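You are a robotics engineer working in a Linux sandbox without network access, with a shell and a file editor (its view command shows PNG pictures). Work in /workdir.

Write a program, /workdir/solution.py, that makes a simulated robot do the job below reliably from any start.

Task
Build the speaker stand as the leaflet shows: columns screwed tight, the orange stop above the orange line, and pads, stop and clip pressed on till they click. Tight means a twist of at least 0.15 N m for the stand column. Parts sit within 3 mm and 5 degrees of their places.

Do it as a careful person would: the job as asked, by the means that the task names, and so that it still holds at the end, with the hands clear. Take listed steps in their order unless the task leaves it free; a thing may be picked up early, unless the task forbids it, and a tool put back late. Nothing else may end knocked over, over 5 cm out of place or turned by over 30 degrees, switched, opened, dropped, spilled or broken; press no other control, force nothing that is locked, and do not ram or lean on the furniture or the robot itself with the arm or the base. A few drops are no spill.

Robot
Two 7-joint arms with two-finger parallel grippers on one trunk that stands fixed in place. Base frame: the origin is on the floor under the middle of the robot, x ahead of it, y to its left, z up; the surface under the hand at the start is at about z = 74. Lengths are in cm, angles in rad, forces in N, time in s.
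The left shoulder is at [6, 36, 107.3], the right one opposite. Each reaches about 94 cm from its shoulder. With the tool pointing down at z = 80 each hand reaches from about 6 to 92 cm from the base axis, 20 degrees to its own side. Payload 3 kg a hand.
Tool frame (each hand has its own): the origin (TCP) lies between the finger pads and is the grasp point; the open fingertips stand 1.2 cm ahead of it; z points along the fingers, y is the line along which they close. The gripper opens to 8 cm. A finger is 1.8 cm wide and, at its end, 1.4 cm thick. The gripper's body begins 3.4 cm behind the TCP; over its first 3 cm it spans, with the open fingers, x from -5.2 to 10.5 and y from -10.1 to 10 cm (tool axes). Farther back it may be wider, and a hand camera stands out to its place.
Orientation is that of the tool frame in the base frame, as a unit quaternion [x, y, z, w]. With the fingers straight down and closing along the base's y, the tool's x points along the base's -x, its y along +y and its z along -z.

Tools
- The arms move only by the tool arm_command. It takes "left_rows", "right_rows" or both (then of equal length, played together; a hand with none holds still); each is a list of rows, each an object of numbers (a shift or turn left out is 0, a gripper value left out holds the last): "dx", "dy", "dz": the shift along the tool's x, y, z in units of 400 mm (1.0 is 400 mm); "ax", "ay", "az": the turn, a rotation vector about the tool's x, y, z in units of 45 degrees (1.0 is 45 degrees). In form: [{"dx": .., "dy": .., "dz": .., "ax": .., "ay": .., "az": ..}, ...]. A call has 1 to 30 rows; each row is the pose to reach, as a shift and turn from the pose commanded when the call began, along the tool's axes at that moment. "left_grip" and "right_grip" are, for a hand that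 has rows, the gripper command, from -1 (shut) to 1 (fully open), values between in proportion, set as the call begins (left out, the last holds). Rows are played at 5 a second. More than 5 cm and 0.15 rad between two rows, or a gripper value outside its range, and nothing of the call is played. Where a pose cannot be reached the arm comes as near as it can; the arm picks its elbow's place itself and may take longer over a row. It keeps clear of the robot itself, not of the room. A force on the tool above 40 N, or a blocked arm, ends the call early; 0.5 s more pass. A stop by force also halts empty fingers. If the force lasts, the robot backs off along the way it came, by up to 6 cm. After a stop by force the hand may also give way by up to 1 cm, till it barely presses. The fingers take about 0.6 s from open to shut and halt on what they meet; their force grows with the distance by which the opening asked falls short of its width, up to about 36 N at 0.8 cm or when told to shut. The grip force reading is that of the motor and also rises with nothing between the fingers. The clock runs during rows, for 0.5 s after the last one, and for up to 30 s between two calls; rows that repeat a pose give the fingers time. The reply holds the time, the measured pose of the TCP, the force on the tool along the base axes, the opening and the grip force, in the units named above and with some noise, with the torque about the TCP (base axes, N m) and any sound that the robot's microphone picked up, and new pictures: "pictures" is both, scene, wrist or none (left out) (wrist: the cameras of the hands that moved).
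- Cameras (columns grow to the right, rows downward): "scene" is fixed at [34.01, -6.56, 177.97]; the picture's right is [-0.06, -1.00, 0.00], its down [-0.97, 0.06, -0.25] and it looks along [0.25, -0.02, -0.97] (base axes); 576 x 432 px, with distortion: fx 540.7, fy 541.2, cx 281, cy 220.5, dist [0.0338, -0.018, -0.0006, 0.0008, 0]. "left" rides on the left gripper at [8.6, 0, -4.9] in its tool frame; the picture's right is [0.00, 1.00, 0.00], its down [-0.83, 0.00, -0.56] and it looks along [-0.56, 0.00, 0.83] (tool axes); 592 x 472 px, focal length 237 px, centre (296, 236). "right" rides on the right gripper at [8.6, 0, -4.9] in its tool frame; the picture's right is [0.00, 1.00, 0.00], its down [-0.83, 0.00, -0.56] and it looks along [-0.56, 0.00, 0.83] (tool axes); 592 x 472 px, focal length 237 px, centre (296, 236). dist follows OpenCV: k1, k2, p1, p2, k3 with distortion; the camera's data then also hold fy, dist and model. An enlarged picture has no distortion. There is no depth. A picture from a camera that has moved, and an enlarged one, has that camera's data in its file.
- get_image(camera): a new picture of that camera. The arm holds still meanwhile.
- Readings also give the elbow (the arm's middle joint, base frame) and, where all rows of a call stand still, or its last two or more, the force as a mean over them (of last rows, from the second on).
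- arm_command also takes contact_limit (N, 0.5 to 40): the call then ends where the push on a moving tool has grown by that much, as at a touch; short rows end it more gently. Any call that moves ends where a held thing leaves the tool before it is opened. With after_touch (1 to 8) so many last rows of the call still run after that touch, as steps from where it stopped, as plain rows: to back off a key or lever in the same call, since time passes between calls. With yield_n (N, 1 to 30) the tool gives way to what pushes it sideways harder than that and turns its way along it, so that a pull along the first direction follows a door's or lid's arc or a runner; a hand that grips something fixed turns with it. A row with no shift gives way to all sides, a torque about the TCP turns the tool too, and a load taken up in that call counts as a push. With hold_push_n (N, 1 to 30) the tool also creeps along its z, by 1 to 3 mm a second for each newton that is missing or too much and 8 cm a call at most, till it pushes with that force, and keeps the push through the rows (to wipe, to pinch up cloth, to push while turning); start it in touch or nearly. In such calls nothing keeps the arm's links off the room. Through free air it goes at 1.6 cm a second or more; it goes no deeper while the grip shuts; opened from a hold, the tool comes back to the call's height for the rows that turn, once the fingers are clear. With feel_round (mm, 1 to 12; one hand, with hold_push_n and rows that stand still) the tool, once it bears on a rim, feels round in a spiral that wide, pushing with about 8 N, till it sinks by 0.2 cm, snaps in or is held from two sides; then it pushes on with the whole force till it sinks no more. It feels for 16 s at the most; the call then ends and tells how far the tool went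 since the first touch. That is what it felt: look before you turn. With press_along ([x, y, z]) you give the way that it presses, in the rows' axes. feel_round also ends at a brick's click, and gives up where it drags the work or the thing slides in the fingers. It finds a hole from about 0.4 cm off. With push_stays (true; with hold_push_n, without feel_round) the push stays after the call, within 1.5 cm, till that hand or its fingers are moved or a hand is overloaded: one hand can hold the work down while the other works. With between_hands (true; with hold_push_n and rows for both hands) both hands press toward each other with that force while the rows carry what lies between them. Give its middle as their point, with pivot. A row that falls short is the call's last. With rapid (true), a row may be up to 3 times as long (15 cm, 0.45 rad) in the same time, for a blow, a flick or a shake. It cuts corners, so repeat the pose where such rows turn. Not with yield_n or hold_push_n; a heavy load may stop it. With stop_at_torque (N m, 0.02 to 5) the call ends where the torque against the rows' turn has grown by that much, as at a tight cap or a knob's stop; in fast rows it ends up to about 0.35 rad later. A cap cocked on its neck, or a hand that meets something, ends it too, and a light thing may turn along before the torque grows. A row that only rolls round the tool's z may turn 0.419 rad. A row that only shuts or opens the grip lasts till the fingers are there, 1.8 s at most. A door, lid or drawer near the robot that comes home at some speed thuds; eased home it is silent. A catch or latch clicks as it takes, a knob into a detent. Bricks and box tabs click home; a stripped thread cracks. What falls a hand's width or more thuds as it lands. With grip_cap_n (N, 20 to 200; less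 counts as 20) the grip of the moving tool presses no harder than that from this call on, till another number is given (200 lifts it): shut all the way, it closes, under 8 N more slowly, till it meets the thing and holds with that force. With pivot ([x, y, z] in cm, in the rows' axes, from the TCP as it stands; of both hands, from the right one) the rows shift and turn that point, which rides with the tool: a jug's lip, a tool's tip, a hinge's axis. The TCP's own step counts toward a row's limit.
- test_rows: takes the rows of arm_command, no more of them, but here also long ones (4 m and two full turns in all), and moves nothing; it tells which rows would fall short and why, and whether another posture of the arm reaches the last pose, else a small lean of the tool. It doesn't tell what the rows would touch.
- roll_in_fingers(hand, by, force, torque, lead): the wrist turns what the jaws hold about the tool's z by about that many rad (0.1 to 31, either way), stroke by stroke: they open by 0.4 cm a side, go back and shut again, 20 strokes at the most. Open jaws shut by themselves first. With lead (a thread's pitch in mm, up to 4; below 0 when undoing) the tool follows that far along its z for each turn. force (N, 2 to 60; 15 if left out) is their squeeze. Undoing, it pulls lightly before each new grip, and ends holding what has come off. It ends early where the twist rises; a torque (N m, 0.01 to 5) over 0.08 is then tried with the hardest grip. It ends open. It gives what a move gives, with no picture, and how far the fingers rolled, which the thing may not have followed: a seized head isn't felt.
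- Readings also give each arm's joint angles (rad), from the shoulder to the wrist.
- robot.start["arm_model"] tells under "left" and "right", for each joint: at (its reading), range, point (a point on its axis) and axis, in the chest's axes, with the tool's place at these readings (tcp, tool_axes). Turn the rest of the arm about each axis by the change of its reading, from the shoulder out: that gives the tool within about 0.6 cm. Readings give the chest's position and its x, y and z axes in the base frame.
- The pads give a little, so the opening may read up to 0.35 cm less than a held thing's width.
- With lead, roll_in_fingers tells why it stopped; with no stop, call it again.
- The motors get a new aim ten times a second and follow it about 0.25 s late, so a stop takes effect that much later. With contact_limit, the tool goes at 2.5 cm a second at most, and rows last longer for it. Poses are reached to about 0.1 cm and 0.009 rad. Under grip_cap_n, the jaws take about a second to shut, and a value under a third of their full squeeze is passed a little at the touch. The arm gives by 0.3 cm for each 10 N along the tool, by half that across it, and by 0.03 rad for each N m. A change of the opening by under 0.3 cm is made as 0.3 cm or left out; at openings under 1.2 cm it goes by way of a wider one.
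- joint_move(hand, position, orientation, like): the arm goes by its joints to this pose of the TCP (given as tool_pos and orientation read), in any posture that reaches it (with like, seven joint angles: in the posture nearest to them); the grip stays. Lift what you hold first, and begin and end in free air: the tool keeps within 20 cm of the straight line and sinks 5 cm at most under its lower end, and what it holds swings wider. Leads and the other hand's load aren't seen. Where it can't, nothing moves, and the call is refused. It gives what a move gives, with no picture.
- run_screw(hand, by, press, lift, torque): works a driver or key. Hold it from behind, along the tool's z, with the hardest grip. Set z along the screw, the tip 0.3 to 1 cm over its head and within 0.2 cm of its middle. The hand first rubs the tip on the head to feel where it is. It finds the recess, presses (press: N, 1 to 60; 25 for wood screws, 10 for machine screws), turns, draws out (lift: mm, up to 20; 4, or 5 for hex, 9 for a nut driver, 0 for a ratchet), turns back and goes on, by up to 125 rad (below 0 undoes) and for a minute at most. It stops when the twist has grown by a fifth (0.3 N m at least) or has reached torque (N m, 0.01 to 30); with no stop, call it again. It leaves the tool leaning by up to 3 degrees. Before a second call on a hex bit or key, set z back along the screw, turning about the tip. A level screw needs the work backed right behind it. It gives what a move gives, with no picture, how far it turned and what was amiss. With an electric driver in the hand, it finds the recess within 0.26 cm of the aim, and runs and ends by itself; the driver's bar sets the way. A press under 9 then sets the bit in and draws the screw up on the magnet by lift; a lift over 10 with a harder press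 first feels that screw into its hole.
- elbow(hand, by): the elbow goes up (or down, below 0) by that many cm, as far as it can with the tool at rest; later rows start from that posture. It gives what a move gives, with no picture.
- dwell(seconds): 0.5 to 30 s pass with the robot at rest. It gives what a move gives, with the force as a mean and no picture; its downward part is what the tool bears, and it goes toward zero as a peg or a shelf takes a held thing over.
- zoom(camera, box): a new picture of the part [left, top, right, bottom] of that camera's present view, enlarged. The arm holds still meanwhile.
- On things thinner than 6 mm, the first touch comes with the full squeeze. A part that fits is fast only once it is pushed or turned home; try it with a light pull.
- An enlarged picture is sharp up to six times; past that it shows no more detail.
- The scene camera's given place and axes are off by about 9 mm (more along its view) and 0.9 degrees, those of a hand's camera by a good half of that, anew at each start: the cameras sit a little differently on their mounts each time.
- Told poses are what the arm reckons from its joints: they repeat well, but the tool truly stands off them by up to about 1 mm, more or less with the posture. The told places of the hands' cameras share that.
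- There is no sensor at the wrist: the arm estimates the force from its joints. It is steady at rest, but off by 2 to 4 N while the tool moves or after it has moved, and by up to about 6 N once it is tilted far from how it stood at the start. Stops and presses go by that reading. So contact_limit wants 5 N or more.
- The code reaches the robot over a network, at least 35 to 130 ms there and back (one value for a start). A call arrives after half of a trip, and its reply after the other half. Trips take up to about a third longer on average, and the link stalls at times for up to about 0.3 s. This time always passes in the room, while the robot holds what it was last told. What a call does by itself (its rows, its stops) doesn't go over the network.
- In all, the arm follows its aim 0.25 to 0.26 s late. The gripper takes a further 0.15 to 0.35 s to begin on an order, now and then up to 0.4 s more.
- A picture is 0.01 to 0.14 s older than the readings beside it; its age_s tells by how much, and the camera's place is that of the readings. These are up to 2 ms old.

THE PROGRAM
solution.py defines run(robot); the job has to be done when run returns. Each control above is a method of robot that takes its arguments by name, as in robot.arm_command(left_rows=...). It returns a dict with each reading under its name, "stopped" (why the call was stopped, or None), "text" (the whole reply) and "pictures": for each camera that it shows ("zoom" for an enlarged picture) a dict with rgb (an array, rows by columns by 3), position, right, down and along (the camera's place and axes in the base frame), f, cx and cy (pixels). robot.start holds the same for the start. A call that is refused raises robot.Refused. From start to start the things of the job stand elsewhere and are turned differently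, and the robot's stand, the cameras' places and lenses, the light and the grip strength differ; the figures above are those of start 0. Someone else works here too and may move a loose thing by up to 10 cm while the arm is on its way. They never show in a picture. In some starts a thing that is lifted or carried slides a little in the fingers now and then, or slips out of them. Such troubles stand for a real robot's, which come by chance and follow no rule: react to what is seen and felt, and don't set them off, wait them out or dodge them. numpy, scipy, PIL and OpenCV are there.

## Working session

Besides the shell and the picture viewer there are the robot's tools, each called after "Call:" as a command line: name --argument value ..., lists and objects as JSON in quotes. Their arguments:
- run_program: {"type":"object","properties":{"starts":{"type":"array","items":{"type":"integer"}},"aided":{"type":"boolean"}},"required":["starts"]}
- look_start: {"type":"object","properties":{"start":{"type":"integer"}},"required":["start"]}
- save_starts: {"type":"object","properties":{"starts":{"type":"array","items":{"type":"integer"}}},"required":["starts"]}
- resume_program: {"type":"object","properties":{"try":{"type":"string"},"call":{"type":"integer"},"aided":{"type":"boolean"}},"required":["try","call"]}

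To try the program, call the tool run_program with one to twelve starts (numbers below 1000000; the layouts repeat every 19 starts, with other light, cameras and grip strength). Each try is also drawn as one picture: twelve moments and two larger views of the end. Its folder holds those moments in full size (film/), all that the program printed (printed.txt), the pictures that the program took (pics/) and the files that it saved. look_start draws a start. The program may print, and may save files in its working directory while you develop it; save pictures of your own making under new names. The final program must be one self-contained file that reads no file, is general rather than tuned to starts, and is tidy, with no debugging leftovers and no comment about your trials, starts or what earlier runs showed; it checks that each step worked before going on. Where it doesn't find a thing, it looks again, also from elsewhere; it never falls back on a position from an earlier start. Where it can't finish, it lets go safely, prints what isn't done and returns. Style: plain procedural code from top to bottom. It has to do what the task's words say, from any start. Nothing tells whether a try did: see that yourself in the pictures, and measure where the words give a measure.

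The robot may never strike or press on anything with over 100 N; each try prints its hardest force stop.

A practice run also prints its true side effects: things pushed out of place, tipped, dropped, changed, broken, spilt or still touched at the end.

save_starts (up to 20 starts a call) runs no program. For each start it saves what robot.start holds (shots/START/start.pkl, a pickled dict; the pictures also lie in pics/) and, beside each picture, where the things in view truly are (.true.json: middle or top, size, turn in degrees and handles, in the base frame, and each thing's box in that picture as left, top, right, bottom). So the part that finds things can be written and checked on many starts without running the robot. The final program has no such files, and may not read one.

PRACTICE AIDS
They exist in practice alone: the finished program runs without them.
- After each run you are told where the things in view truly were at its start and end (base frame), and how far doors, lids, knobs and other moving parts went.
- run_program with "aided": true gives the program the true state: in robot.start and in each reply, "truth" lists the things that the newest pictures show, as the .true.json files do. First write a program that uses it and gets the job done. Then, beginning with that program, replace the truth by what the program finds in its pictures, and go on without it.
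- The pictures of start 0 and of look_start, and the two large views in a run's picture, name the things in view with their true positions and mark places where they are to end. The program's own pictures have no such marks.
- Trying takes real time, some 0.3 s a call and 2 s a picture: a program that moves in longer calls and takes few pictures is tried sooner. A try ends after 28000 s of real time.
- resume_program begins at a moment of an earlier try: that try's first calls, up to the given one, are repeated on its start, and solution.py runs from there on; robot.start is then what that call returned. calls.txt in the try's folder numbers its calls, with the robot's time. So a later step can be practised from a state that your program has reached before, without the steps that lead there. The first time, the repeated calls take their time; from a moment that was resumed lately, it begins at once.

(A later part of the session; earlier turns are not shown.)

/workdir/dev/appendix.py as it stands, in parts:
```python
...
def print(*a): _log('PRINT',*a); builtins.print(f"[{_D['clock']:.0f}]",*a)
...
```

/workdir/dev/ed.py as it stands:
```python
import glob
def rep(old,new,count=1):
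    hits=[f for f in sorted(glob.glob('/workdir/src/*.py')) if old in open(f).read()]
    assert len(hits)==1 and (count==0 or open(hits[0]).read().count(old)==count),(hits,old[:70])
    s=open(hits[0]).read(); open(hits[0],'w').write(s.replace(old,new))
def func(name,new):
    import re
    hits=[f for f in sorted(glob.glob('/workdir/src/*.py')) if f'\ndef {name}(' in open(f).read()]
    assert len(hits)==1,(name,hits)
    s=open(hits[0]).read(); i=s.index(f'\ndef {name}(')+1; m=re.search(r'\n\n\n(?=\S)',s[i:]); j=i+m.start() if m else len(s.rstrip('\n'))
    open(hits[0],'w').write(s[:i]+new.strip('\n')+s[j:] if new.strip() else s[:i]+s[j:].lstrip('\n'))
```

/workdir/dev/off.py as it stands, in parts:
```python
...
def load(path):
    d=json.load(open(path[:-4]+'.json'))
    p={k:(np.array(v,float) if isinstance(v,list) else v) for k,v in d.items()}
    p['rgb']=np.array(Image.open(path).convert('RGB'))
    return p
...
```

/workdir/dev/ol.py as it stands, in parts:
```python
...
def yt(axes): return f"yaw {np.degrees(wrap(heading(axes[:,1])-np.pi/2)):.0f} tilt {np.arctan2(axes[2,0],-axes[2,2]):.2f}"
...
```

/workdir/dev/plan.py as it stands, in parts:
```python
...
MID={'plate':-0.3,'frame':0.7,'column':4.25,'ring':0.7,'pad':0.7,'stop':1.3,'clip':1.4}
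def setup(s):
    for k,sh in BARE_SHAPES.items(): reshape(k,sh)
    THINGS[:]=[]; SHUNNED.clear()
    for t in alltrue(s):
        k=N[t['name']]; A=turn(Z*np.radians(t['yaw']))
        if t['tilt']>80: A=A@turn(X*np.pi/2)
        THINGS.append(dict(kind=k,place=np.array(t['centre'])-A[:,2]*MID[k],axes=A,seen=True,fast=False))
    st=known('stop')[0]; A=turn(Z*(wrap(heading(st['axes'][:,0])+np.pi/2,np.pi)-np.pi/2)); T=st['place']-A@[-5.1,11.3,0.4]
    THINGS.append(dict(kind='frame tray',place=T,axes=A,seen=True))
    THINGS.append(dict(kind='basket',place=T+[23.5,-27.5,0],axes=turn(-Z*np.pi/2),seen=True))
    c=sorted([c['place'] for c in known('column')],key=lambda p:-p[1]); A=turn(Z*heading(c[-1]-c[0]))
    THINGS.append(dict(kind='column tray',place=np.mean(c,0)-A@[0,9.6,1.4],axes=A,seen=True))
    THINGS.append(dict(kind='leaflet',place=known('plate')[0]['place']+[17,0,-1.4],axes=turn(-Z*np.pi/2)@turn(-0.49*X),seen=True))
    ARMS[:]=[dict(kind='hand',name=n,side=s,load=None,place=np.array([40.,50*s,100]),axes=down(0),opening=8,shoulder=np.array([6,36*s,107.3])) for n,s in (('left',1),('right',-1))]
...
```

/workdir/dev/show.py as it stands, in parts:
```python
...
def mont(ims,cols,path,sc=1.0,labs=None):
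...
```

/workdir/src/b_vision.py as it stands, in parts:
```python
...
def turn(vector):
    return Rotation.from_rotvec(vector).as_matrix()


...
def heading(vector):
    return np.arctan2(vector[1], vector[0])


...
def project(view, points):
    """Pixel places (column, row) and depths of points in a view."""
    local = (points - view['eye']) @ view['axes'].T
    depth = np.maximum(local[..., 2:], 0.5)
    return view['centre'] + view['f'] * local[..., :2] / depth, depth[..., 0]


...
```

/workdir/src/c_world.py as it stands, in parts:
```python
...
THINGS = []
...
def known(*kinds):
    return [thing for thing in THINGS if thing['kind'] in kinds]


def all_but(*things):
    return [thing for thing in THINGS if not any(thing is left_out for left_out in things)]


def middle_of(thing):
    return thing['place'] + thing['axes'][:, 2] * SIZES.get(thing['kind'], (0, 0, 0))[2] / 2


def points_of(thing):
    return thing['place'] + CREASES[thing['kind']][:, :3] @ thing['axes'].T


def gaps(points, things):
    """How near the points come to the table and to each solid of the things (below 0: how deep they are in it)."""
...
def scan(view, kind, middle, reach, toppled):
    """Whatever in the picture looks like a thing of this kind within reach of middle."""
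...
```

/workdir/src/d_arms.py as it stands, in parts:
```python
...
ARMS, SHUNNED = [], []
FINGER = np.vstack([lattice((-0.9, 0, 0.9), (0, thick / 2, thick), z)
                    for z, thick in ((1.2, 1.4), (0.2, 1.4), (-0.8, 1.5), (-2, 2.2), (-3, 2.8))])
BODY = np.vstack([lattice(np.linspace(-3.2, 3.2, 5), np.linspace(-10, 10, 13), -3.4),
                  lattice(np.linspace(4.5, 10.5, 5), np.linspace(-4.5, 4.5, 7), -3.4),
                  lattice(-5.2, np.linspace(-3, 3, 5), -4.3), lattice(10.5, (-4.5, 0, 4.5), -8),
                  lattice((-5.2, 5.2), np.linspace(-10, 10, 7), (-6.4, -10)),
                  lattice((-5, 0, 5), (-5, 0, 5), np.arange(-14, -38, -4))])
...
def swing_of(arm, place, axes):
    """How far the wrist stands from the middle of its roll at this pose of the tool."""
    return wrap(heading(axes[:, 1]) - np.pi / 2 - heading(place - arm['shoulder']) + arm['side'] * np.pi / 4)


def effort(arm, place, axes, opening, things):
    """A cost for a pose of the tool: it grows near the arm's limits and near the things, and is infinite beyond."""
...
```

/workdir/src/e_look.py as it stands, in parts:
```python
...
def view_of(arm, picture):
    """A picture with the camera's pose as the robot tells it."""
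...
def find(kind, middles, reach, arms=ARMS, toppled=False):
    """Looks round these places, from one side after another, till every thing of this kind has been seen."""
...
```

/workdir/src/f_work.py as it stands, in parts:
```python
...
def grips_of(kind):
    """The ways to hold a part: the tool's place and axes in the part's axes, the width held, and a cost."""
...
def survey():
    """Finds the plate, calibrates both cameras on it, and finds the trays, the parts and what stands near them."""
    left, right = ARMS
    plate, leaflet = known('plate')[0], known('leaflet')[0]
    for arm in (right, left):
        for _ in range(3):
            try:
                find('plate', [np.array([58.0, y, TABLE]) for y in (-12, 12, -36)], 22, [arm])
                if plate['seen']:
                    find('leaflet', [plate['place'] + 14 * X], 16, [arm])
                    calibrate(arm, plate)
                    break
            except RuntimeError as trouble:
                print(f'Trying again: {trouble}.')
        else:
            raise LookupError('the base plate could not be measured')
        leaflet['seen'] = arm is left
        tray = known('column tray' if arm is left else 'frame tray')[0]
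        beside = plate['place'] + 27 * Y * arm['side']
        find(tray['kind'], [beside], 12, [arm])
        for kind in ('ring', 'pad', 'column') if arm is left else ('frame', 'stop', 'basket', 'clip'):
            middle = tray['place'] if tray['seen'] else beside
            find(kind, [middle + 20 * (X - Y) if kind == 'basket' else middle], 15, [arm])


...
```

```bash
cd /workdir && cat > /tmp/t2.py <<'E'
import sys; sys.argv=['x','none']
exec(open('/workdir/dev/plan.py').read())
setup(1); c=known('clip')[0]; T=known('frame tray')[0]
print('clip mid in tray',(middle_of(c)-T['place'])@T['axes'],c['axes'].round(2))
for at,grip,w,cost in grips_of('clip'):
  for sp in (np.eye(3),turn(Z*np.pi)):
    A=c['axes']@sp; p=c['place']+A@at; a=A@grip
    if abs(a[2,1])<0.12 and a[2,2]<-0.6:
        f=FINGER+Y*(w+1.1)/2; F=p+np.vstack([f,f*[1,-1,1]])@a.T; B=p+BODY@a.T
        print(yt(a),round(w,1),cost,'sw %.2f'%swing_of(ARMS[1],p,a),'E %.1f'%effort(ARMS[1],p,a,w+1.1,all_but(c)),{t['kind']:(round(gaps(F,[t]).min(),2),round(gaps(B,[t]).min(),2)) for t in known('stop','frame','frame tray','leaflet')})
E
python3 /tmp/t2.py | sed 's/np.float64//g'; ls shots/1/pics
```

```text
clip mid in tray [ 0.99109233 10.85436085  1.2       ] [[ 0.02 -0.    1.  ]
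 [ 1.    0.   -0.02]
 [ 0.    1.    0.  ]]
yaw 179 tilt -0.79 2.6 0 sw 2.56 E inf {'frame': ((0.53), (-3.01)), 'stop': ((-0.63), (-3.01)), 'frame tray': ((0.13), (-3.01)), 'leaflet': ((0.53), (-3.01))}
yaw 179 tilt -0.79 2.6 3.5999999999999996 sw 2.56 E inf {'frame': ((0.95), (-2.58)), 'stop': ((-0.46), (-2.58)), 'frame tray': ((0.55), (-2.58)), 'leaflet': ((0.92), (-2.58))}
yaw 179 tilt -0.52 2.6 0 sw 2.56 E inf {'frame': ((0.67), (-0.14)), 'stop': ((-0.63), (-0.14)), 'frame tray': ((0.27), (-0.14)), 'leaflet': ((0.64), (-0.14))}
yaw 179 tilt -0.52 2.6 3.5999999999999996 sw 2.56 E inf {'frame': ((1.19), (0.38)), 'stop': ((-0.44), (0.38)), 'frame tray': ((0.79), (0.38)), 'leaflet': ((0.64), (0.38))}
yaw 179 tilt -0.26 2.6 0 sw 2.56 E inf {'frame': ((0.77), (2.73)), 'stop': ((-0.61), (2.49)), 'frame tray': ((0.37), (2.73)), 'leaflet': ((0.6), (0.39))}
yaw 179 tilt -0.26 2.6 3.5999999999999996 sw 2.56 E inf {'frame': ((1.35), (3.31)), 'stop': ((-0.59), (3.09)), 'frame tray': ((0.95), (3.31)), 'leaflet': ((0.59), (0.39))}
yaw 179 tilt 0.00 2.6 0 sw 2.56 E inf {'frame': ((0.85), (2.83)), 'stop': ((-0.63), (2.45)), 'frame tray': ((0.45), (5.45)), 'leaflet': ((0.78), (-0.04))}
yaw 179 tilt 0.00 2.6 3.5999999999999996 sw 2.56 E inf {'frame': ((1.45), (3.34)), 'stop': ((-0.63), (6.05)), 'frame tray': ((1.05), (6.05)), 'leaflet': ((1.0), (0.24))}
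yaw 179 tilt 0.26 2.6 0 sw 2.56 E inf {'frame': ((0.77), (1.61)), 'stop': ((-0.61), (2.37)), 'frame tray': ((0.37), (4.62)), 'leaflet': ((0.77), (0.11))}
yaw 179 tilt 0.26 2.6 3.5999999999999996 sw 2.56 E inf {'frame': ((1.35), (2.12)), 'stop': ((-0.6), (2.95)), 'frame tray': ((0.95), (5.2)), 'leaflet': ((1.35), (0.52))}
yaw 179 tilt 0.52 2.6 0 sw 2.56 E inf {'frame': ((0.67), (0.38)), 'stop': ((-0.62), (2.26)), 'frame tray': ((0.27), (2.89)), 'leaflet': ((0.67), (0.77))}
yaw 179 tilt 0.52 2.6 3.5999999999999996 sw 2.57 E inf {'frame': ((1.19), (0.9)), 'stop': ((-0.45), (2.85)), 'frame tray': ((0.79), (3.42)), 'leaflet': ((1.19), (0.77))}
yaw 179 tilt 0.79 2.6 0 sw 2.57 E inf {'frame': ((0.53), (-0.25)), 'stop': ((-0.62), (1.38)), 'frame tray': ((0.13), (0.98)), 'leaflet': ((0.53), (1.13))}
yaw 179 tilt 0.79 2.6 3.5999999999999996 sw 2.57 E inf {'frame': ((0.94), (0.01)), 'stop': ((-0.45), (1.8)), 'frame tray': ((0.55), (1.4)), 'leaflet': ((0.95), (1.59))}
yaw -1 tilt -0.79 2.6 0 sw -0.58 E inf {'frame': ((0.53), (-3.01)), 'stop': ((-0.62), (-3.01)), 'frame tray': ((0.13), (-3.01)), 'leaflet': ((0.53), (-3.01))}
yaw -1 tilt -0.79 2.6 3.5999999999999996 sw -0.57 E inf {'frame': ((0.94), (-2.58)), 'stop': ((-0.45), (-2.58)), 'frame tray': ((0.55), (-2.58)), 'leaflet': ((0.95), (-2.58))}
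yaw -1 tilt -0.52 2.6 0 sw -0.58 E inf {'frame': ((0.67), (-0.29)), 'stop': ((-0.62), (-0.14)), 'frame tray': ((0.27), (-0.14)), 'leaflet': ((0.67), (-0.14))}
yaw -1 tilt -0.52 2.6 3.5999999999999996 sw -0.58 E inf {'frame': ((1.19), (0.23)), 'stop': ((-0.45), (0.38)), 'frame tray': ((0.79), (-0.02)), 'leaflet': ((1.19), (0.38))}
yaw -1 tilt -0.26 2.6 0 sw -0.58 E inf {'frame': ((0.77), (0.33)), 'stop': ((-0.61), (2.37)), 'frame tray': ((0.37), (0.93)), 'leaflet': ((0.77), (0.11))}
yaw -1 tilt -0.26 2.6 3.5999999999999996 sw -0.58 E inf {'frame': ((1.35), (0.91)), 'stop': ((-0.6), (2.95)), 'frame tray': ((0.95), (1.51)), 'leaflet': ((1.35), (0.52))}
yaw -1 tilt -0.00 2.6 0 sw -0.58 E inf {'frame': ((0.85), (2.83)), 'stop': ((-0.63), (2.45)), 'frame tray': ((0.45), (5.45)), 'leaflet': ((0.78), (-0.04))}
yaw -1 tilt -0.00 2.6 3.5999999999999996 sw -0.58 E inf {'frame': ((1.45), (3.34)), 'stop': ((-0.63), (6.05)), 'frame tray': ((1.05), (6.05)), 'leaflet': ((1.0), (0.24))}
yaw -1 tilt 0.26 2.6 0 sw -0.58 E inf {'frame': ((0.77), (4.09)), 'stop': ((-0.61), (2.49)), 'frame tray': ((0.37), (4.62)), 'leaflet': ((0.6), (0.39))}
yaw -1 tilt 0.26 2.6 3.5999999999999996 sw -0.58 E inf {'frame': ((1.35), (4.69)), 'stop': ((-0.59), (3.09)), 'frame tray': ((0.95), (5.2)), 'leaflet': ((0.59), (0.39))}
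yaw -1 tilt 0.52 2.6 0 sw -0.58 E inf {'frame': ((0.67), (3.29)), 'stop': ((-0.63), (2.62)), 'frame tray': ((0.27), (2.11)), 'leaflet': ((0.64), (0.36))}
yaw -1 tilt 0.52 2.6 3.5999999999999996 sw -0.58 E inf {'frame': ((1.19), (3.8)), 'stop': ((-0.44), (3.21)), 'frame tray': ((0.79), (2.63)), 'leaflet': ((0.64), (0.38))}
yaw -1 tilt 0.79 2.6 0 sw -0.58 E inf {'frame': ((0.53), (1.38)), 'stop': ((-0.63), (1.38)), 'frame tray': ((0.13), (0.76)), 'leaflet': ((0.53), (0.0))}
yaw -1 tilt 0.79 2.6 3.5999999999999996 sw -0.58 E inf {'frame': ((0.95), (1.8)), 'stop': ((-0.46), (1.8)), 'frame tray': ((0.55), (1.27)), 'leaflet': ((0.92), (0.18))}
yaw -91 tilt -0.00 2.8 0 sw -2.15 E inf {'frame': ((0.84), (3.24)), 'stop': ((0.85), (2.45)), 'frame tray': ((0.05), (5.45)), 'leaflet': ((0.85), (0.06))}
yaw -91 tilt -0.00 2.8 3.5999999999999996 sw -2.15 E inf {'frame': ((0.84), (3.7)), 'stop': ((1.45), (6.05)), 'frame tray': ((0.07), (6.05)), 'leaflet': ((1.45), (-0.09))}
yaw -91 tilt 0.26 2.8 0 sw -2.15 E inf {'frame': ((0.74), (2.22)), 'stop': ((0.77), (3.34)), 'frame tray': ((0.05), (2.97)), 'leaflet': ((0.77), (-0.07))}
yaw -91 tilt 0.26 2.8 3.5999999999999996 sw -2.14 E inf {'frame': ((0.79), (2.75)), 'stop': ((1.35), (3.94)), 'frame tray': ((0.27), (5.2)), 'leaflet': ((1.35), (0.04))}
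yaw -91 tilt 0.52 2.8 0 sw -2.14 E inf {'frame': ((0.62), (0.94)), 'stop': ((0.67), (3.29)), 'frame tray': ((0.17), (1.88)), 'leaflet': ((0.67), (-0.13))}
yaw -91 tilt 0.52 2.8 3.5999999999999996 sw -2.14 E inf {'frame': ((0.75), (1.25)), 'stop': ((1.19), (3.8)), 'frame tray': ((0.32), (2.35)), 'leaflet': ((1.19), (0.04))}
yaw -91 tilt 0.79 2.8 0 sw -2.14 E inf {'frame': ((0.39), (-0.25)), 'stop': ((0.53), (1.38)), 'frame tray': ((0.13), (0.78)), 'leaflet': ((0.53), (1.21))}
yaw -91 tilt 0.79 2.8 3.5999999999999996 sw -2.13 E inf {'frame': ((0.52), (0.18)), 'stop': ((0.95), (1.8)), 'frame tray': ((0.3), (1.03)), 'leaflet': ((0.95), (1.68))}
yaw -91 tilt -0.79 2.8 0 sw -2.16 E inf {'frame': ((0.53), (-3.01)), 'stop': ((0.53), (-3.01)), 'frame tray': ((-0.0), (-3.01)), 'leaflet': ((0.53), (-3.01))}
yaw -91 tilt -0.79 2.8 3.5999999999999996 sw -2.17 E inf {'frame': ((0.93), (-2.58)), 'stop': ((0.95), (-2.58)), 'frame tray': ((0.04), (-2.58)), 'leaflet': ((0.95), (-2.58))}
yaw -91 tilt -0.52 2.8 0 sw -2.16 E inf {'frame': ((0.67), (-0.14)), 'stop': ((0.67), (-0.14)), 'frame tray': ((0.08), (-0.14)), 'leaflet': ((0.67), (-0.14))}
yaw -91 tilt -0.52 2.8 3.5999999999999996 sw -2.16 E inf {'frame': ((0.89), (0.38)), 'stop': ((1.19), (-0.07)), 'frame tray': ((0.03), (-0.02)), 'leaflet': ((1.19), (-0.07))}
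yaw -91 tilt -0.26 2.8 0 sw -2.15 E inf {'frame': ((0.77), (1.49)), 'stop': ((0.77), (0.29)), 'frame tray': ((0.06), (1.4)), 'leaflet': ((0.77), (0.06))}
yaw -91 tilt -0.26 2.8 3.5999999999999996 sw -2.16 E inf {'frame': ((0.85), (1.97)), 'stop': ((1.35), (0.8)), 'frame tray': ((0.04), (1.96)), 'leaflet': ((1.35), (-0.09))}
yaw -91 tilt -0.00 2.8 0 sw -2.15 E inf {'frame': ((0.84), (3.24)), 'stop': ((0.85), (2.45)), 'frame tray': ((0.05), (5.45)), 'leaflet': ((0.85), (0.06))}
yaw -91 tilt -0.00 2.8 3.5999999999999996 sw -2.15 E inf {'frame': ((0.84), (3.7)), 'stop': ((1.45), (6.05)), 'frame tray': ((0.07), (6.05)), 'leaflet': ((1.45), (-0.09))}
yaw -91 tilt 0.26 2.8 0 sw -2.15 E inf {'frame': ((0.74), (2.22)), 'stop': ((0.77), (3.34)), 'frame tray': ((0.05), (2.97)), 'leaflet': ((0.77), (-0.07))}
yaw -91 tilt 0.26 2.8 3.5999999999999996 sw -2.14 E inf {'frame': ((0.79), (2.75)), 'stop': ((1.35), (3.94)), 'frame tray': ((0.27), (5.2)), 'leaflet': ((1.35), (0.04))}
yaw -91 tilt 0.52 2.8 0 sw -2.14 E inf {'frame': ((0.62), (0.94)), 'stop': ((0.67), (3.29)), 'frame tray': ((0.17), (1.88)), 'leaflet': ((0.67), (-0.13))}
yaw -91 tilt 0.52 2.8 3.5999999999999996 sw -2.14 E inf {'frame': ((0.75), (1.25)), 'stop': ((1.19), (3.8)), 'frame tray': ((0.32), (2.35)), 'leaflet': ((1.19), (0.04))}
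yaw -91 tilt 0.79 2.8 0 sw -2.14 E inf {'frame': ((0.39), (-0.25)), 'stop': ((0.53), (1.38)), 'frame tray': ((0.13), (0.78)), 'leaflet': ((0.53), (1.21))}
yaw -91 tilt 0.79 2.8 3.5999999999999996 sw -2.13 E inf {'frame': ((0.52), (0.18)), 'stop': ((0.95), (1.8)), 'frame tray': ((0.3), (1.03)), 'leaflet': ((0.95), (1.68))}
yaw -91 tilt -0.79 2.8 0 sw -2.16 E inf {'frame': ((0.53), (-3.01)), 'stop': ((0.53), (-3.01)), 'frame tray': ((-0.0), (-3.01)), 'leaflet': ((0.53), (-3.01))}
yaw -91 tilt -0.79 2.8 3.5999999999999996 sw -2.17 E inf {'frame': ((0.93), (-2.58)), 'stop': ((0.95), (-2.58)), 'frame tray': ((0.04), (-2.58)), 'leaflet': ((0.95), (-2.58))}
yaw -91 tilt -0.52 2.8 0 sw -2.16 E inf {'frame': ((0.67), (-0.14)), 'stop': ((0.67), (-0.14)), 'frame tray': ((0.08), (-0.14)), 'leaflet': ((0.67), (-0.14))}
yaw -91 tilt -0.52 2.8 3.5999999999999996 sw -2.16 E inf {'frame': ((0.89), (0.38)), 'stop': ((1.19), (-0.07)), 'frame tray': ((0.03), (-0.02)), 'leaflet': ((1.19), (-0.07))}
yaw -91 tilt -0.26 2.8 0 sw -2.15 E inf {'frame': ((0.77), (1.49)), 'stop': ((0.77), (0.29)), 'frame tray': ((0.06), (1.4)), 'leaflet': ((0.77), (0.06))}
yaw -91 tilt -0.26 2.8 3.5999999999999996 sw -2.16 E inf {'frame': ((0.85), (1.97)), 'stop': ((1.35), (0.8)), 'frame tray': ((0.04), (1.96)), 'leaflet': ((1.35), (-0.09))}
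000_left.json
000_left.png
000_left.true.json
000_right.json
000_right.png
000_right.true.json
000_scene.json
000_scene.png
000_scene.true.json
```

```bash
cd /workdir && cat > /tmp/t3.py <<'E'
import sys; sys.argv=['x','none']
exec(open('/workdir/dev/plan.py').read())
import pickle
ol.unhidden=lambda view,P:((project(view,P)[0]>4)&(project(view,P)[0]<[571,427])).all(-1)
R={}; ims=[]
for s in range(19):
    setup(s); st=pickle.load(open(f'/workdir/shots/{s}/start.pkl','rb')); p=st['pictures']['scene']
    v=view_of(dict(ARMS[0],load=None),p); v['screens']=[]
    ol.THINGS[:]=THINGS
    t=scan(v,'leaflet',np.r_[known('plate')[0]['place'][:2]+[18,0],74],14,False)[0]
    R[s]=(t['place'],t['axes']); print(s,(t['place']-known('plate')[0]['place']).round(1),round(t['share'],2),np.degrees(heading(t['axes'][:,0])).round())
    im=p['rgb'].copy(); 
    for u in project(v,points_of(t))[0]: cv2.circle(im,tuple(int(a) for a in u),1,(0,255,0),-1)
    ims.append(im)
pickle.dump(R,open('/workdir/dev/leaf.pkl','wb')); mont([ims[i] for i in (1,4,5,12,17,10)],3,'/workdir/pics/a.png',0.9,['1','4','5','12','17','10'])
E
python3 /tmp/t3.py
```

```text
0 [15.3  7.8 -1.3] 0.59 -89.0
1 [28.7  1.  -1.4] 0.51 -85.0
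2 [15.8  3.3 -1.4] 0.61 -89.0
3 [21.9 -2.8 -1.3] 0.5 -90.0
4 [ 19.9 -10.7  -1.2] 0.44 -84.0
5 [19.6  0.7 -1.4] 0.5 -88.0
6 [18.4 -6.1 -1.3] 0.46 -94.0
7 [16.4  9.9 -1.4] 0.6 -85.0
8 [18.9  3.  -1.3] 0.57 -85.0
9 [17.   4.5 -1.3] 0.61 -91.0
10 [14.1 -3.7 -1.4] 0.53 -86.0
11 [18.9  5.7 -1.3] 0.53 -87.0
12 [24.2  6.1 -1.4] 0.58 -94.0
13 [21.2  3.8 -1.3] 0.53 -96.0
14 [22.3  7.8 -1.4] 0.39 -75.0
15 [20.2  0.2 -1.3] 0.36 -85.0
16 [21.7  2.9 -1.3] 0.55 -90.0
17 [23.7  1.3 -1.2] 0.57 -92.0
18 [19.6 -4.4 -1.2] 0.43 -93.0
```

View /workdir/pics/a.png

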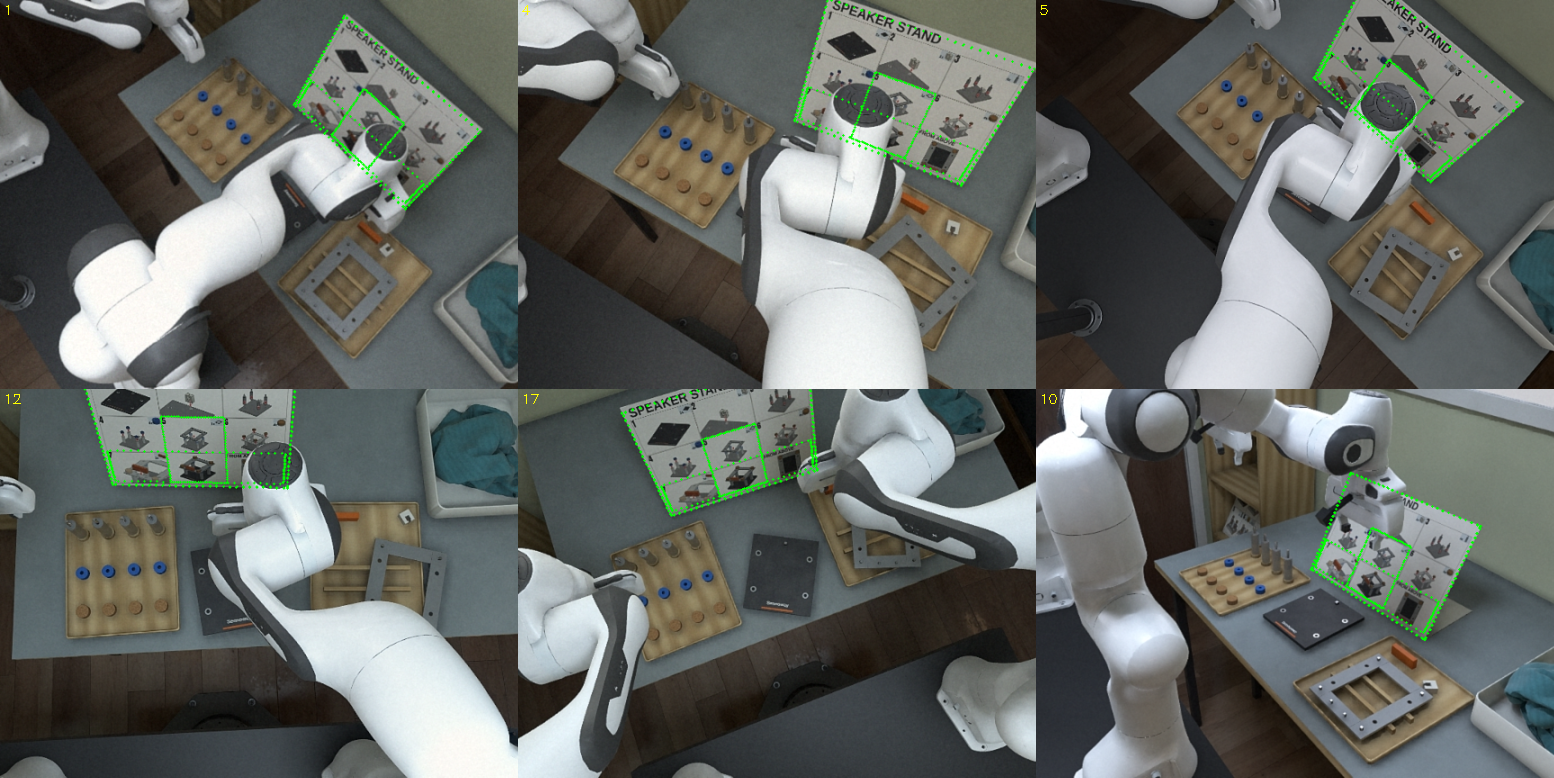

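```bash
cd /workdir/dev && python3 - <<'E'
from ed import *
rep("find('leaflet', [plate['place'] + 14 * X], 16, [arm])","find('leaflet', [plate['place'] + 14 * X], 21, [arm])")
s=open('plan.py').read()
s=s.replace("place=known('plate')[0]['place']+[17,0,-1.4],axes=turn(-Z*np.pi/2)@turn(-0.49*X)","place=LEAF[s][0],axes=LEAF[s][1]").replace("def setup","import pickle; LEAF=pickle.load(open('/workdir/dev/leaf.pkl','rb'))\ndef setup")
open('plan.py','w').write(s)
E
cd /workdir; K=clip,column,ring,frame,pad,stop; (python3 dev/plan.py $K 0 1 2 3 4 5 6 7 8 9 > /tmp/p1.txt 2>&1 &  python3 dev/plan.py $K 10 11 12 13 14 15 16 17 18 > /tmp/p2.txt 2>&1; wait); cat /tmp/p1.txt /tmp/p2.txt | sed 's/\.00//g; s/-0\b/0/g'
```

```text
0 clip [30 r -100/0.26>90/0.26 down[-2.  4.]][11 r 0/0.52>90/0.79 down[-4. -2.]][0 r 0/0>70/0]9s 
0 column [5 r 33/0.52>55/0.52]1s [4 l -57/0.26>-35/0.26]1s [2 l -57/0>-65/0]1s [0 l -57/0>-65/0]0s 
0 ring [3 r 48/0>55/0]1s [5 r 78/0.26>25/0.26]1s [3 l -57/0>-80/0]1s [1 l -57/0>-80/0]0s 
0 frame [1 r 0/0>160/0]0s 
0 pad [4 r 93/0>115/0]1s [7 l -57/0>-75/0.26 down[ 0. 22.]][7 l -60/0>-75/0.26 down[ 0. 22.]][7 l -60/0>-75/0.26 down[ 0. 22.]][7 l -60/0>-75/0.26 down[ 0. 22.]][7 l -60/0>-75/0.26 down[ 0. 22.]][7 l -60/0>-75/0.26 down[ 0. 22.]][7 l -60/0>-75/0.26 down[ 0. 22.]][7 l -60/0>-75/0.26 down[ 0. 22.]][7 l -60/0>-75/0.26 down[ 0. 22.]][7 l -60/0>-75/0.26 down[ 0. 22.]][7 l -60/0>-75/0.26 down[ 0. 22.]][7 l -60/0>-75/0.26 down[ 0. 22.]]FAILED77s [6 r 33/0.26>25/0.26]1s [4 l -72/0>-80/0]1s 
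0 stop [8 r 90/0>150/0.26 down[-6. 22.]][7 l -30/0.26>-75/0 down[-6. 22.]][7 l -75/0>-75/0.26 down[-6. 22.]][7 l -75/0>-75/0.26 down[-6. 22.]][7 l -75/0>-75/0.26 down[-6. 22.]][7 l -75/0>-75/0.26 down[-6. 22.]][7 l -75/0>-75/0.26 down[-6. 22.]][7 l -75/0>-75/0.26 down[-6. 22.]][7 l -75/0>-75/0.26 down[-6. 22.]][7 l -75/0>-75/0.26 down[-6. 22.]][7 l -75/0>-75/0.26 down[-6. 22.]][7 l -75/0>-75/0.26 down[-6. 22.]]FAILED17s 
1 clip [29 r -91/0>90/0 down[-3.  3.]][19 l -180/1.05>-2/0.52]2s 
1 column [0 r 94/0>58/0]2s [0 r 94/0>43/0]1s [0 r 94/0>73/0]1s [0 l -71/0>-137/0]1s 
1 ring [1 r 79/0>58/0]2s [1 r 94/0>58/0]1s [1 l -71/0>-92/0]1s [1 r 79/0>73/0]1s 
1 frame [1 r 7/0>178/0]0s 
1 pad [4 r 94/0>118/0]2s [4 r 94/0>58/0]1s [4 l -71/0>-122/0]1s [4 l -86/0>-62/0]1s 
1 stop [11 r -83/0.52>88/0.52]0s 
2 clip [29 r 113/0.52>90/0.52 down[-4.  2.]][11 r 0/0.52>75/0.79 down[-2. -4.]][0 r 75/0>13/0]14s 
2 column [2 r 91/0>58/0]1s [2 l -59/0.26>-62/0.26]1s [0 l -59/0>-77/0]1s [0 l -59/0>-107/0]1s 
2 ring [1 r 91/0>58/0]2s [2 r -59/0>58/0]1s [1 l -59/0>-77/0]1s [1 l -59/0>-77/0]1s 
2 frame [4 r 105/0>13/0]0s 
2 pad [4 r 91/0>133/0]2s [4 r 91/0>73/0]1s [5 l -59/0>-107/0]1s [4 l -74/0>-47/0]1s 
2 stop [14 r -92/0.52>103/0.52]0s 
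3 clip [23 r -43/0>-180/0 down[-2.  4.]][11 r -180/0.79>30/0.53 down[-4. -2.]][0 l -60/0>-113/0]15s 
3 column [0 l -60/0>-83/0]1s [0 l -60/0>-68/0]1s [0 l -60/0>-68/0]1s [0 l -60/0>-68/0]0s 
3 ring [1 l -60/0>-83/0]1s [1 l -45/0>-68/0]1s [1 l -75/0>-83/0]1s [1 l -60/0>-68/0]0s 
3 frame [2 r 52/0>-23/0]0s 
3 pad [5 r -60/0>97/0]1s [4 l -60/0>-143/0]1s [8 r 60/0.26>22/0.26]1s [4 l -60/0>-83/0]0s 
3 stop [9 r 90/0>-180/0.26 down[-1. 23.]][7 l 0/0.26>-75/0 down[-1. 23.]][7 l -75/0>-60/0.26 down[-1. 23.]][7 l -60/0.26>-75/0 down[-1. 23.]][7 l -75/0>-60/0.26 down[-1. 23.]][7 l -60/0.26>-75/0 down[-1. 23.]][7 l -75/0>-60/0.26 down[-1. 23.]][7 l -60/0.26>-75/0 down[-1. 23.]][7 l -75/0>-60/0.26 down[-1. 23.]][7 l -60/0.26>-75/0 down[-1. 23.]][7 l -75/0>-60/0.26 down[-1. 23.]][7 l -60/0.26>-75/0 down[-1. 23.]]FAILED12s 
4 clip [27 r 11/0.26>0/0 down[ 3. -3.]][12 l 0/0.26>180/1.05 down[-4. -3.]][0 l -90/0>-93/0]15s 
4 column [0 r 88/0>57/0]2s [0 r 88/0>42/0]1s [0 l -62/0>-78/0]1s [0 l -62/0>-63/0]1s 
4 ring [1 r 88/0>57/0]2s [1 l -77/0>-93/0]1s [1 l -62/0>-78/0]1s [1 l -62/0>-93/0]1s 
4 frame [2 r 71/0>-3/0]0s 
4 pad [4 r 103/0>117/0]2s [4 l -77/0>-123/0]1s [4 r 103/0>57/0]1s [4 l -77/0>-63/0]1s 
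4 stop [6 r 87/0>90/0.26 down[-4. 20.]][6 l -90/0>-75/0.26 down[-4. 20.]][6 l -75/0>-75/0.26 down[-4. 20.]][6 l -75/0>-75/0.26 down[-4. 20.]][6 l -75/0>-75/0.26 down[-4. 20.]][6 l -75/0>-75/0.26 down[-4. 20.]][6 l -75/0>-75/0.26 down[-4. 20.]][6 l -75/0>-75/0.26 down[-4. 20.]][6 l -75/0>-75/0.26 down[-4. 20.]][6 l -75/0>-75/0.26 down[-4. 20.]][6 l -75/0>-75/0.26 down[-4. 20.]][6 l -75/0>-75/0.26 down[-4. 20.]]FAILED21s 
5 clip [32 r 160/0.52>0/0.26 down[ 4. -2.]][11 r -180/0.79>75/0.53 down[ 4. -2.]][0 r 75/0>11/0]14s 
5 column [0 r 90/0>56/0]2s [0 r 90/0>56/0]1s [0 r 90/0>71/0]1s [0 l -60/0>-124/0]1s 
5 ring [1 r 90/0>56/0]2s [1 l -75/0>-94/0]1s [1 l -60/0>-94/0]1s [1 l -90/0>-94/0]1s 
5 frame [1 r 12/0>-169/0]0s 
5 pad [4 r 105/0>131/0]2s [4 r 105/0>71/0]1s [4 l -90/0>-109/0]1s [4 l -90/0>-49/0]1s 
5 stop [11 r -91/0.52>101/0.52]0s 
6 clip [23 r -71/0.26>90/1.05 down[0.  3.]][0 r 90/0>8/0]2s 
6 column [0 r 92/0>68/0]2s [0 r 92/0>53/0]1s [0 l -58/0>-82/0]1s [0 l -58/0>-127/0]1s 
6 ring [1 r 92/0>68/0]2s [1 l -58/0>-97/0]1s [1 l -73/0>-82/0]1s [1 l -73/0>-97/0]1s 
6 frame [2 r 46/0>-172/0]0s 
6 pad [4 r 107/0>128/0]2s [4 r 107/0>68/0]1s [4 l -88/0>-112/0]1s [4 l -73/0>-52/0]1s 
6 stop [12 r -85/0.52>98/0.52]0s 
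7 clip [29 r 168/0.26>90/0.26 down[-2.  4.]][11 r 0/0.52>75/0.79 down[-2.  4.]][0 l -15/0>-108/0]18s 
7 column [0 r 92/0>57/0]2s [0 l -58/0>-78/0]1s [0 l -73/0>-63/0]1s [0 l -73/0>-63/0]1s 
7 ring [1 r 92/0>57/0]2s [1 r 92/0>72/0]1s [1 l -58/0>-93/0]1s [1 l -73/0>-78/0]1s 
7 frame [1 r 0/0>162/0]0s 
7 pad [4 r 107/0>102/0]2s [4 l -73/0>-138/0]1s [4 r 92/0>42/0]1s [4 l -88/0>-78/0]1s 
7 stop [8 r 90/0>90/0.26 down[-7. 23.]][7 l -90/0>-75/0.26 down[-7. 23.]][7 l -75/0>-75/0.26 down[-7. 23.]][7 l -75/0>-75/0.26 down[-7. 23.]][7 l -75/0>-75/0.26 down[-7. 23.]][7 l -75/0>-75/0.26 down[-7. 23.]][7 l -75/0>-75/0.26 down[-7. 23.]][7 l -75/0>-75/0.26 down[-7. 23.]][7 l -75/0>-75/0.26 down[-7. 23.]][7 l -75/0>-75/0.26 down[-7. 23.]][7 l -75/0>-75/0.26 down[-7. 23.]][7 l -75/0>-75/0.26 down[-7. 23.]]FAILED22s 
8 clip [25 r -70/0>90/0 down[4. 2.]][12 r 0/0.26>165/1.05 down[-5. -1.]][0 r 75/0>70/0]10s 
8 column [3 r 45/0.26>55/0.26]1s [4 l -60/0.26>-35/0.26]1s [2 l -60/0.26>-65/0.26]1s [1 l -60/0>-65/0]0s 
8 ring [1 r 75/0>55/0]1s [2 r 120/0>70/0]1s [4 l -60/0.26>-65/0.26]1s [1 l -60/0>-80/0]0s 
8 frame [1 r 87/0>160/0]0s 
8 pad [4 r 90/0>115/0]1s [6 l -60/0>-75/0.26 down[ 4. 21.]][7 l -75/0>-75/0.26 down[ 4. 21.]][7 l -75/0>-75/0.26 down[ 4. 21.]][7 l -75/0>-75/0.26 down[ 4. 21.]][7 l -75/0>-75/0.26 down[ 4. 21.]][7 l -75/0>-75/0.26 down[ 4. 21.]][7 l -75/0>-75/0.26 down[ 4. 21.]][7 l -75/0>-75/0.26 down[ 4. 21.]][7 l -75/0>-75/0.26 down[ 4. 21.]][7 l -75/0>-75/0.26 down[ 4. 21.]][7 l -75/0>-75/0.26 down[ 4. 21.]][7 l -75/0>-75/0.26 down[ 4. 21.]]FAILED91s [5 r 90/0>40/0]1s [4 l -75/0>-80/0]1s 
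8 stop [6 r 89/0>0/0.26 down[-2. 21.]][6 l 0/0.26>-75/0 down[-2. 21.]][5 l -75/0>-75/0.26 down[-2. 21.]][5 l -75/0>-75/0.26 down[-2. 21.]][5 l -75/0>-75/0.26 down[-2. 21.]][5 l -75/0>-75/0.26 down[-2. 21.]][5 l -75/0>-75/0.26 down[-2. 21.]][5 l -75/0>-75/0.26 down[-2. 21.]][5 l -75/0>-75/0.26 down[-2. 21.]][5 l -75/0>-75/0.26 down[-2. 21.]][5 l -75/0>-75/0.26 down[-2. 21.]][5 l -75/0>-75/0.26 down[-2. 21.]]FAILED19s 
9 clip [4 r -92/0>95/0]0s 
9 column [2 r 44/0.26>50/0.26]1s [4 r 44/0.26>50/0.26]1s [4 l -61/0.52>-40/0.52]1s [1 l -61/0>-55/0]0s 
9 ring [1 r 74/0>50/0]1s [1 r 74/0>50/0]1s [4 r 89/0>65/0]1s [2 l -61/0>-85/0]0s 
9 frame [1 r -7/0>5/0]0s 
9 pad [4 r 89/0>125/0]1s [18 l -61/0.52>155/0.52]1s [5 r 89/0>65/0]1s [4 l -76/0>-55/0]1s 
9 stop [7 r 88/0>75/0.26 down[-7. 24.]][6 r 75/0>75/0.26 down[-7. 24.]][6 r 75/0>75/0.26 down[-7. 24.]][6 r 75/0>75/0.26 down[-7. 24.]][6 r 75/0>75/0.26 down[-7. 24.]][6 r 75/0>75/0.26 down[-7. 24.]][6 r 75/0>75/0.26 down[-7. 24.]][6 r 75/0>75/0.26 down[-7. 24.]][6 r 75/0>75/0.26 down[-7. 24.]][6 r 75/0>75/0.26 down[-7. 24.]][6 r 75/0>75/0.26 down[-7. 24.]][6 r 75/0>75/0.26 down[-7. 24.]]FAILED19s 
10 clip [25 r -35/0.26>90/1.05 down[-4.  3.]][0 r 90/0>4/0]4s 
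10 column [0 r 90/0>64/0]2s [0 r 90/0>49/0]1s [0 l -60/0>-86/0]1s [0 l -60/0>-116/0]1s 
10 ring [1 r 90/0>64/0]2s [1 r 90/0>64/0]1s [1 l -60/0>-86/0]1s [1 l -75/0>-86/0]1s 
10 frame [0 r 0/0>4/0]0s 
10 pad [4 r 105/0>124/0]1s [4 l -75/0>-116/0]1s [4 r 90/0>64/0]1s [4 l -90/0>-56/0]1s 
10 stop [7 r 90/0.26>90/0 down[-8. 22.]][9 r 90/0.52>94/0.52]1s 
11 clip [23 r -79/0.26>120/1.05 down[2. 4.]][0 r 30/0>108/0]2s 
11 column [0 r 87/0>63/0]1s [0 l -63/0>-117/0]1s [0 l -63/0>-87/0]1s [0 l -63/0>-117/0]1s 
11 ring [1 r 87/0>63/0]2s [1 l -63/0>-87/0]1s [1 l -78/0>-87/0]1s [1 l -63/0>-87/0]0s 
11 frame [0 r 2/0>18/0]0s 
11 pad [4 r 102/0>138/0]1s [4 r 87/0>78/0]1s [4 l -78/0>-102/0]1s [4 l -63/0>-42/0]0s 
11 stop [11 r -88/0.52>108/0.52]0s 
12 clip [31 r 116/0.52>90/0.52 down[3. 3.]][11 r 0/0.26>90/1.05 down[3. 3.]][0 r 90/0>7/0]16s 
12 column [0 r 91/0>67/0]2s [0 l -59/0>-128/0]1s [0 l -59/0>-83/0]1s [0 l -59/0>-128/0]1s 
12 ring [1 r 91/0>67/0]2s [1 l -74/0>-98/0]1s [1 l -59/0>-83/0]1s [1 l -59/0>-98/0]1s 
12 frame [3 r -15/0>7/0]0s 
12 pad [4 r 106/0>127/0]2s [4 r 106/0>67/0]1s [4 l -74/0>-113/0]1s [4 l -74/0>-53/0]1s 
12 stop [11 r -93/0.52>97/0.52]0s 
13 clip [31 r -34/0>90/0 down[-3.  3.]][19 l -180/1.05>-1/0.52]2s 
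13 column [1 r 90/0>59/0]1s [2 l -60/0.26>-76/0.26]1s [1 l -75/0>-91/0]1s [0 l -75/0>-61/0]1s 
13 ring [1 r 90/0>59/0]1s [1 r 90/0>59/0]1s [1 l -60/0>-91/0]1s [1 l -60/0>-91/0]1s 
13 frame [0 r 76/0>-1/0]0s 
13 pad [4 r 90/0>119/0]1s [6 l -60/0.26>-61/0.26]1s [4 r 90/0>59/0]1s [4 l -75/0>-61/0]1s 
13 stop [9 r 93/0.26>75/0 down[ 0. 24.]][10 r 75/0.52>89/0.52]1s 
14 clip [3 r -86/0>95/0]0s 
14 column [0 r 84/0>65/0]2s [0 l -66/0>-130/0]1s [0 l -66/0>-85/0]1s [0 l -66/0>-115/0]1s 
14 ring [1 l -66/0>-85/0]2s [1 l -66/0>-100/0]1s [1 l -66/0>-85/0]1s [1 l -66/0>-85/0]0s 
14 frame [1 r -5/0>-175/0]0s 
14 pad [4 r 99/0>125/0]2s [4 l -81/0>-115/0]1s [4 r 99/0>65/0]1s [4 l -66/0>-55/0]1s 
14 stop [12 r -86/0.52>95/0.52]0s 
15 clip [30 r -39/0.26>90/0.26 down[2. 4.]][11 r 0/0.26>105/1.05 down[-1.  3.]][0 r 105/0>16/0]18s 
15 column [0 l -63/0>-89/0]2s [0 l -63/0>-119/0]1s [0 l -63/0>-74/0]1s [0 l -63/0>-119/0]1s 
15 ring [1 l -63/0>-89/0]2s [1 l -63/0>-89/0]1s [1 l -78/0>-74/0]1s [1 l -63/0>-89/0]0s 
15 frame [7 r 157/0>16/0]0s 
15 pad [4 r 102/0>136/0]2s [4 r 102/0>76/0]1s [4 l -78/0>-104/0]1s [4 l -63/0>-44/0]1s 
15 stop [7 r 88/0>90/0.26 down[-3. 23.]][12 r 90/0.52>106/0.52]1s 
16 clip [16 r -55/0.26>180/1.05 down[-4.  2.]][0 r 90/0>97/0]4s 
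16 column [2 l -45/0.26>-53/0.26]1s [0 l -60/0>-113/0]1s [0 l -60/0>-68/0]1s [1 l -60/0>-53/0]0s 
16 ring [4 l -60/0.26>-38/0.26]1s [1 l -60/0>-83/0]1s [1 l -60/0>-68/0]1s [1 l -60/0>-83/0]1s 
16 frame [1 r 66/0>-173/0]0s 
16 pad [5 r 90/0>127/0]1s [4 l -60/0>-113/0]1s [5 r -60/0>67/0]1s [4 l -60/0>-53/0]0s 
16 stop [10 r 88/0.26>90/0 down[ 2. 21.]][13 r 90/0.52>97/0.52]1s 
17 clip [17 r -61/0.26>150/1.05 down[-5. -1.]][0 r 60/0>62/0]2s 
17 column [0 l -59/0>-88/0]1s [0 l -59/0>-73/0]1s [0 l -59/0>-73/0]1s [0 l -59/0>-73/0]1s 
17 ring [1 l -59/0>-88/0]2s [1 l -59/0>-73/0]1s [1 r 91/0>92/0]1s [1 l -59/0>-88/0]0s 
17 frame [7 r 161/0>152/0]0s 
17 pad [4 r 91/0>92/0]2s [4 l -59/0>-148/0]1s [6 r -119/0>32/0]1s [4 l -59/0>-88/0]0s 
17 stop [8 r 90/0.26>105/0 down[ 3. 21.]][6 l -75/0.26>-90/0 down[ 3. 21.]][6 l -90/0>-75/0.26 down[ 3. 21.]][6 l -75/0.26>-90/0 down[ 3. 21.]][6 l -90/0>-75/0.26 down[ 3. 21.]][6 l -75/0.26>-90/0 down[ 3. 21.]][6 l -90/0>-75/0.26 down[ 3. 21.]][6 l -75/0.26>-90/0 down[ 3. 21.]][6 l -90/0>-75/0.26 down[ 3. 21.]][6 l -75/0.26>-90/0 down[ 3. 21.]][6 l -90/0>-75/0.26 down[ 3. 21.]][6 l -75/0.26>-90/0 down[ 3. 21.]]FAILED17s 
18 clip [22 r -43/0>90/0 down[3. 3.]][11 r -180/0.79>60/0.53 down[ 3. -3.]][0 r 60/0>-8/0]13s 
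18 column [0 r 77/0>52/0]1s [1 r 92/0>37/0]1s [2 r 47/0.26>37/0.26]1s [0 l -58/0>-53/0]0s 
18 ring [1 r 77/0>52/0]1s [1 r 77/0>52/0]1s [1 r 92/0>67/0]1s [1 l -73/0>-83/0]1s 
18 frame [0 r -4/0>-8/0]0s 
18 pad [4 r 92/0>112/0]2s [18 l -43/0.52>142/0.52]1s [4 r 77/0>52/0]1s [4 l -88/0>-68/0]1s 
18 stop [11 r -88/0.52>82/0.52]0s 
```

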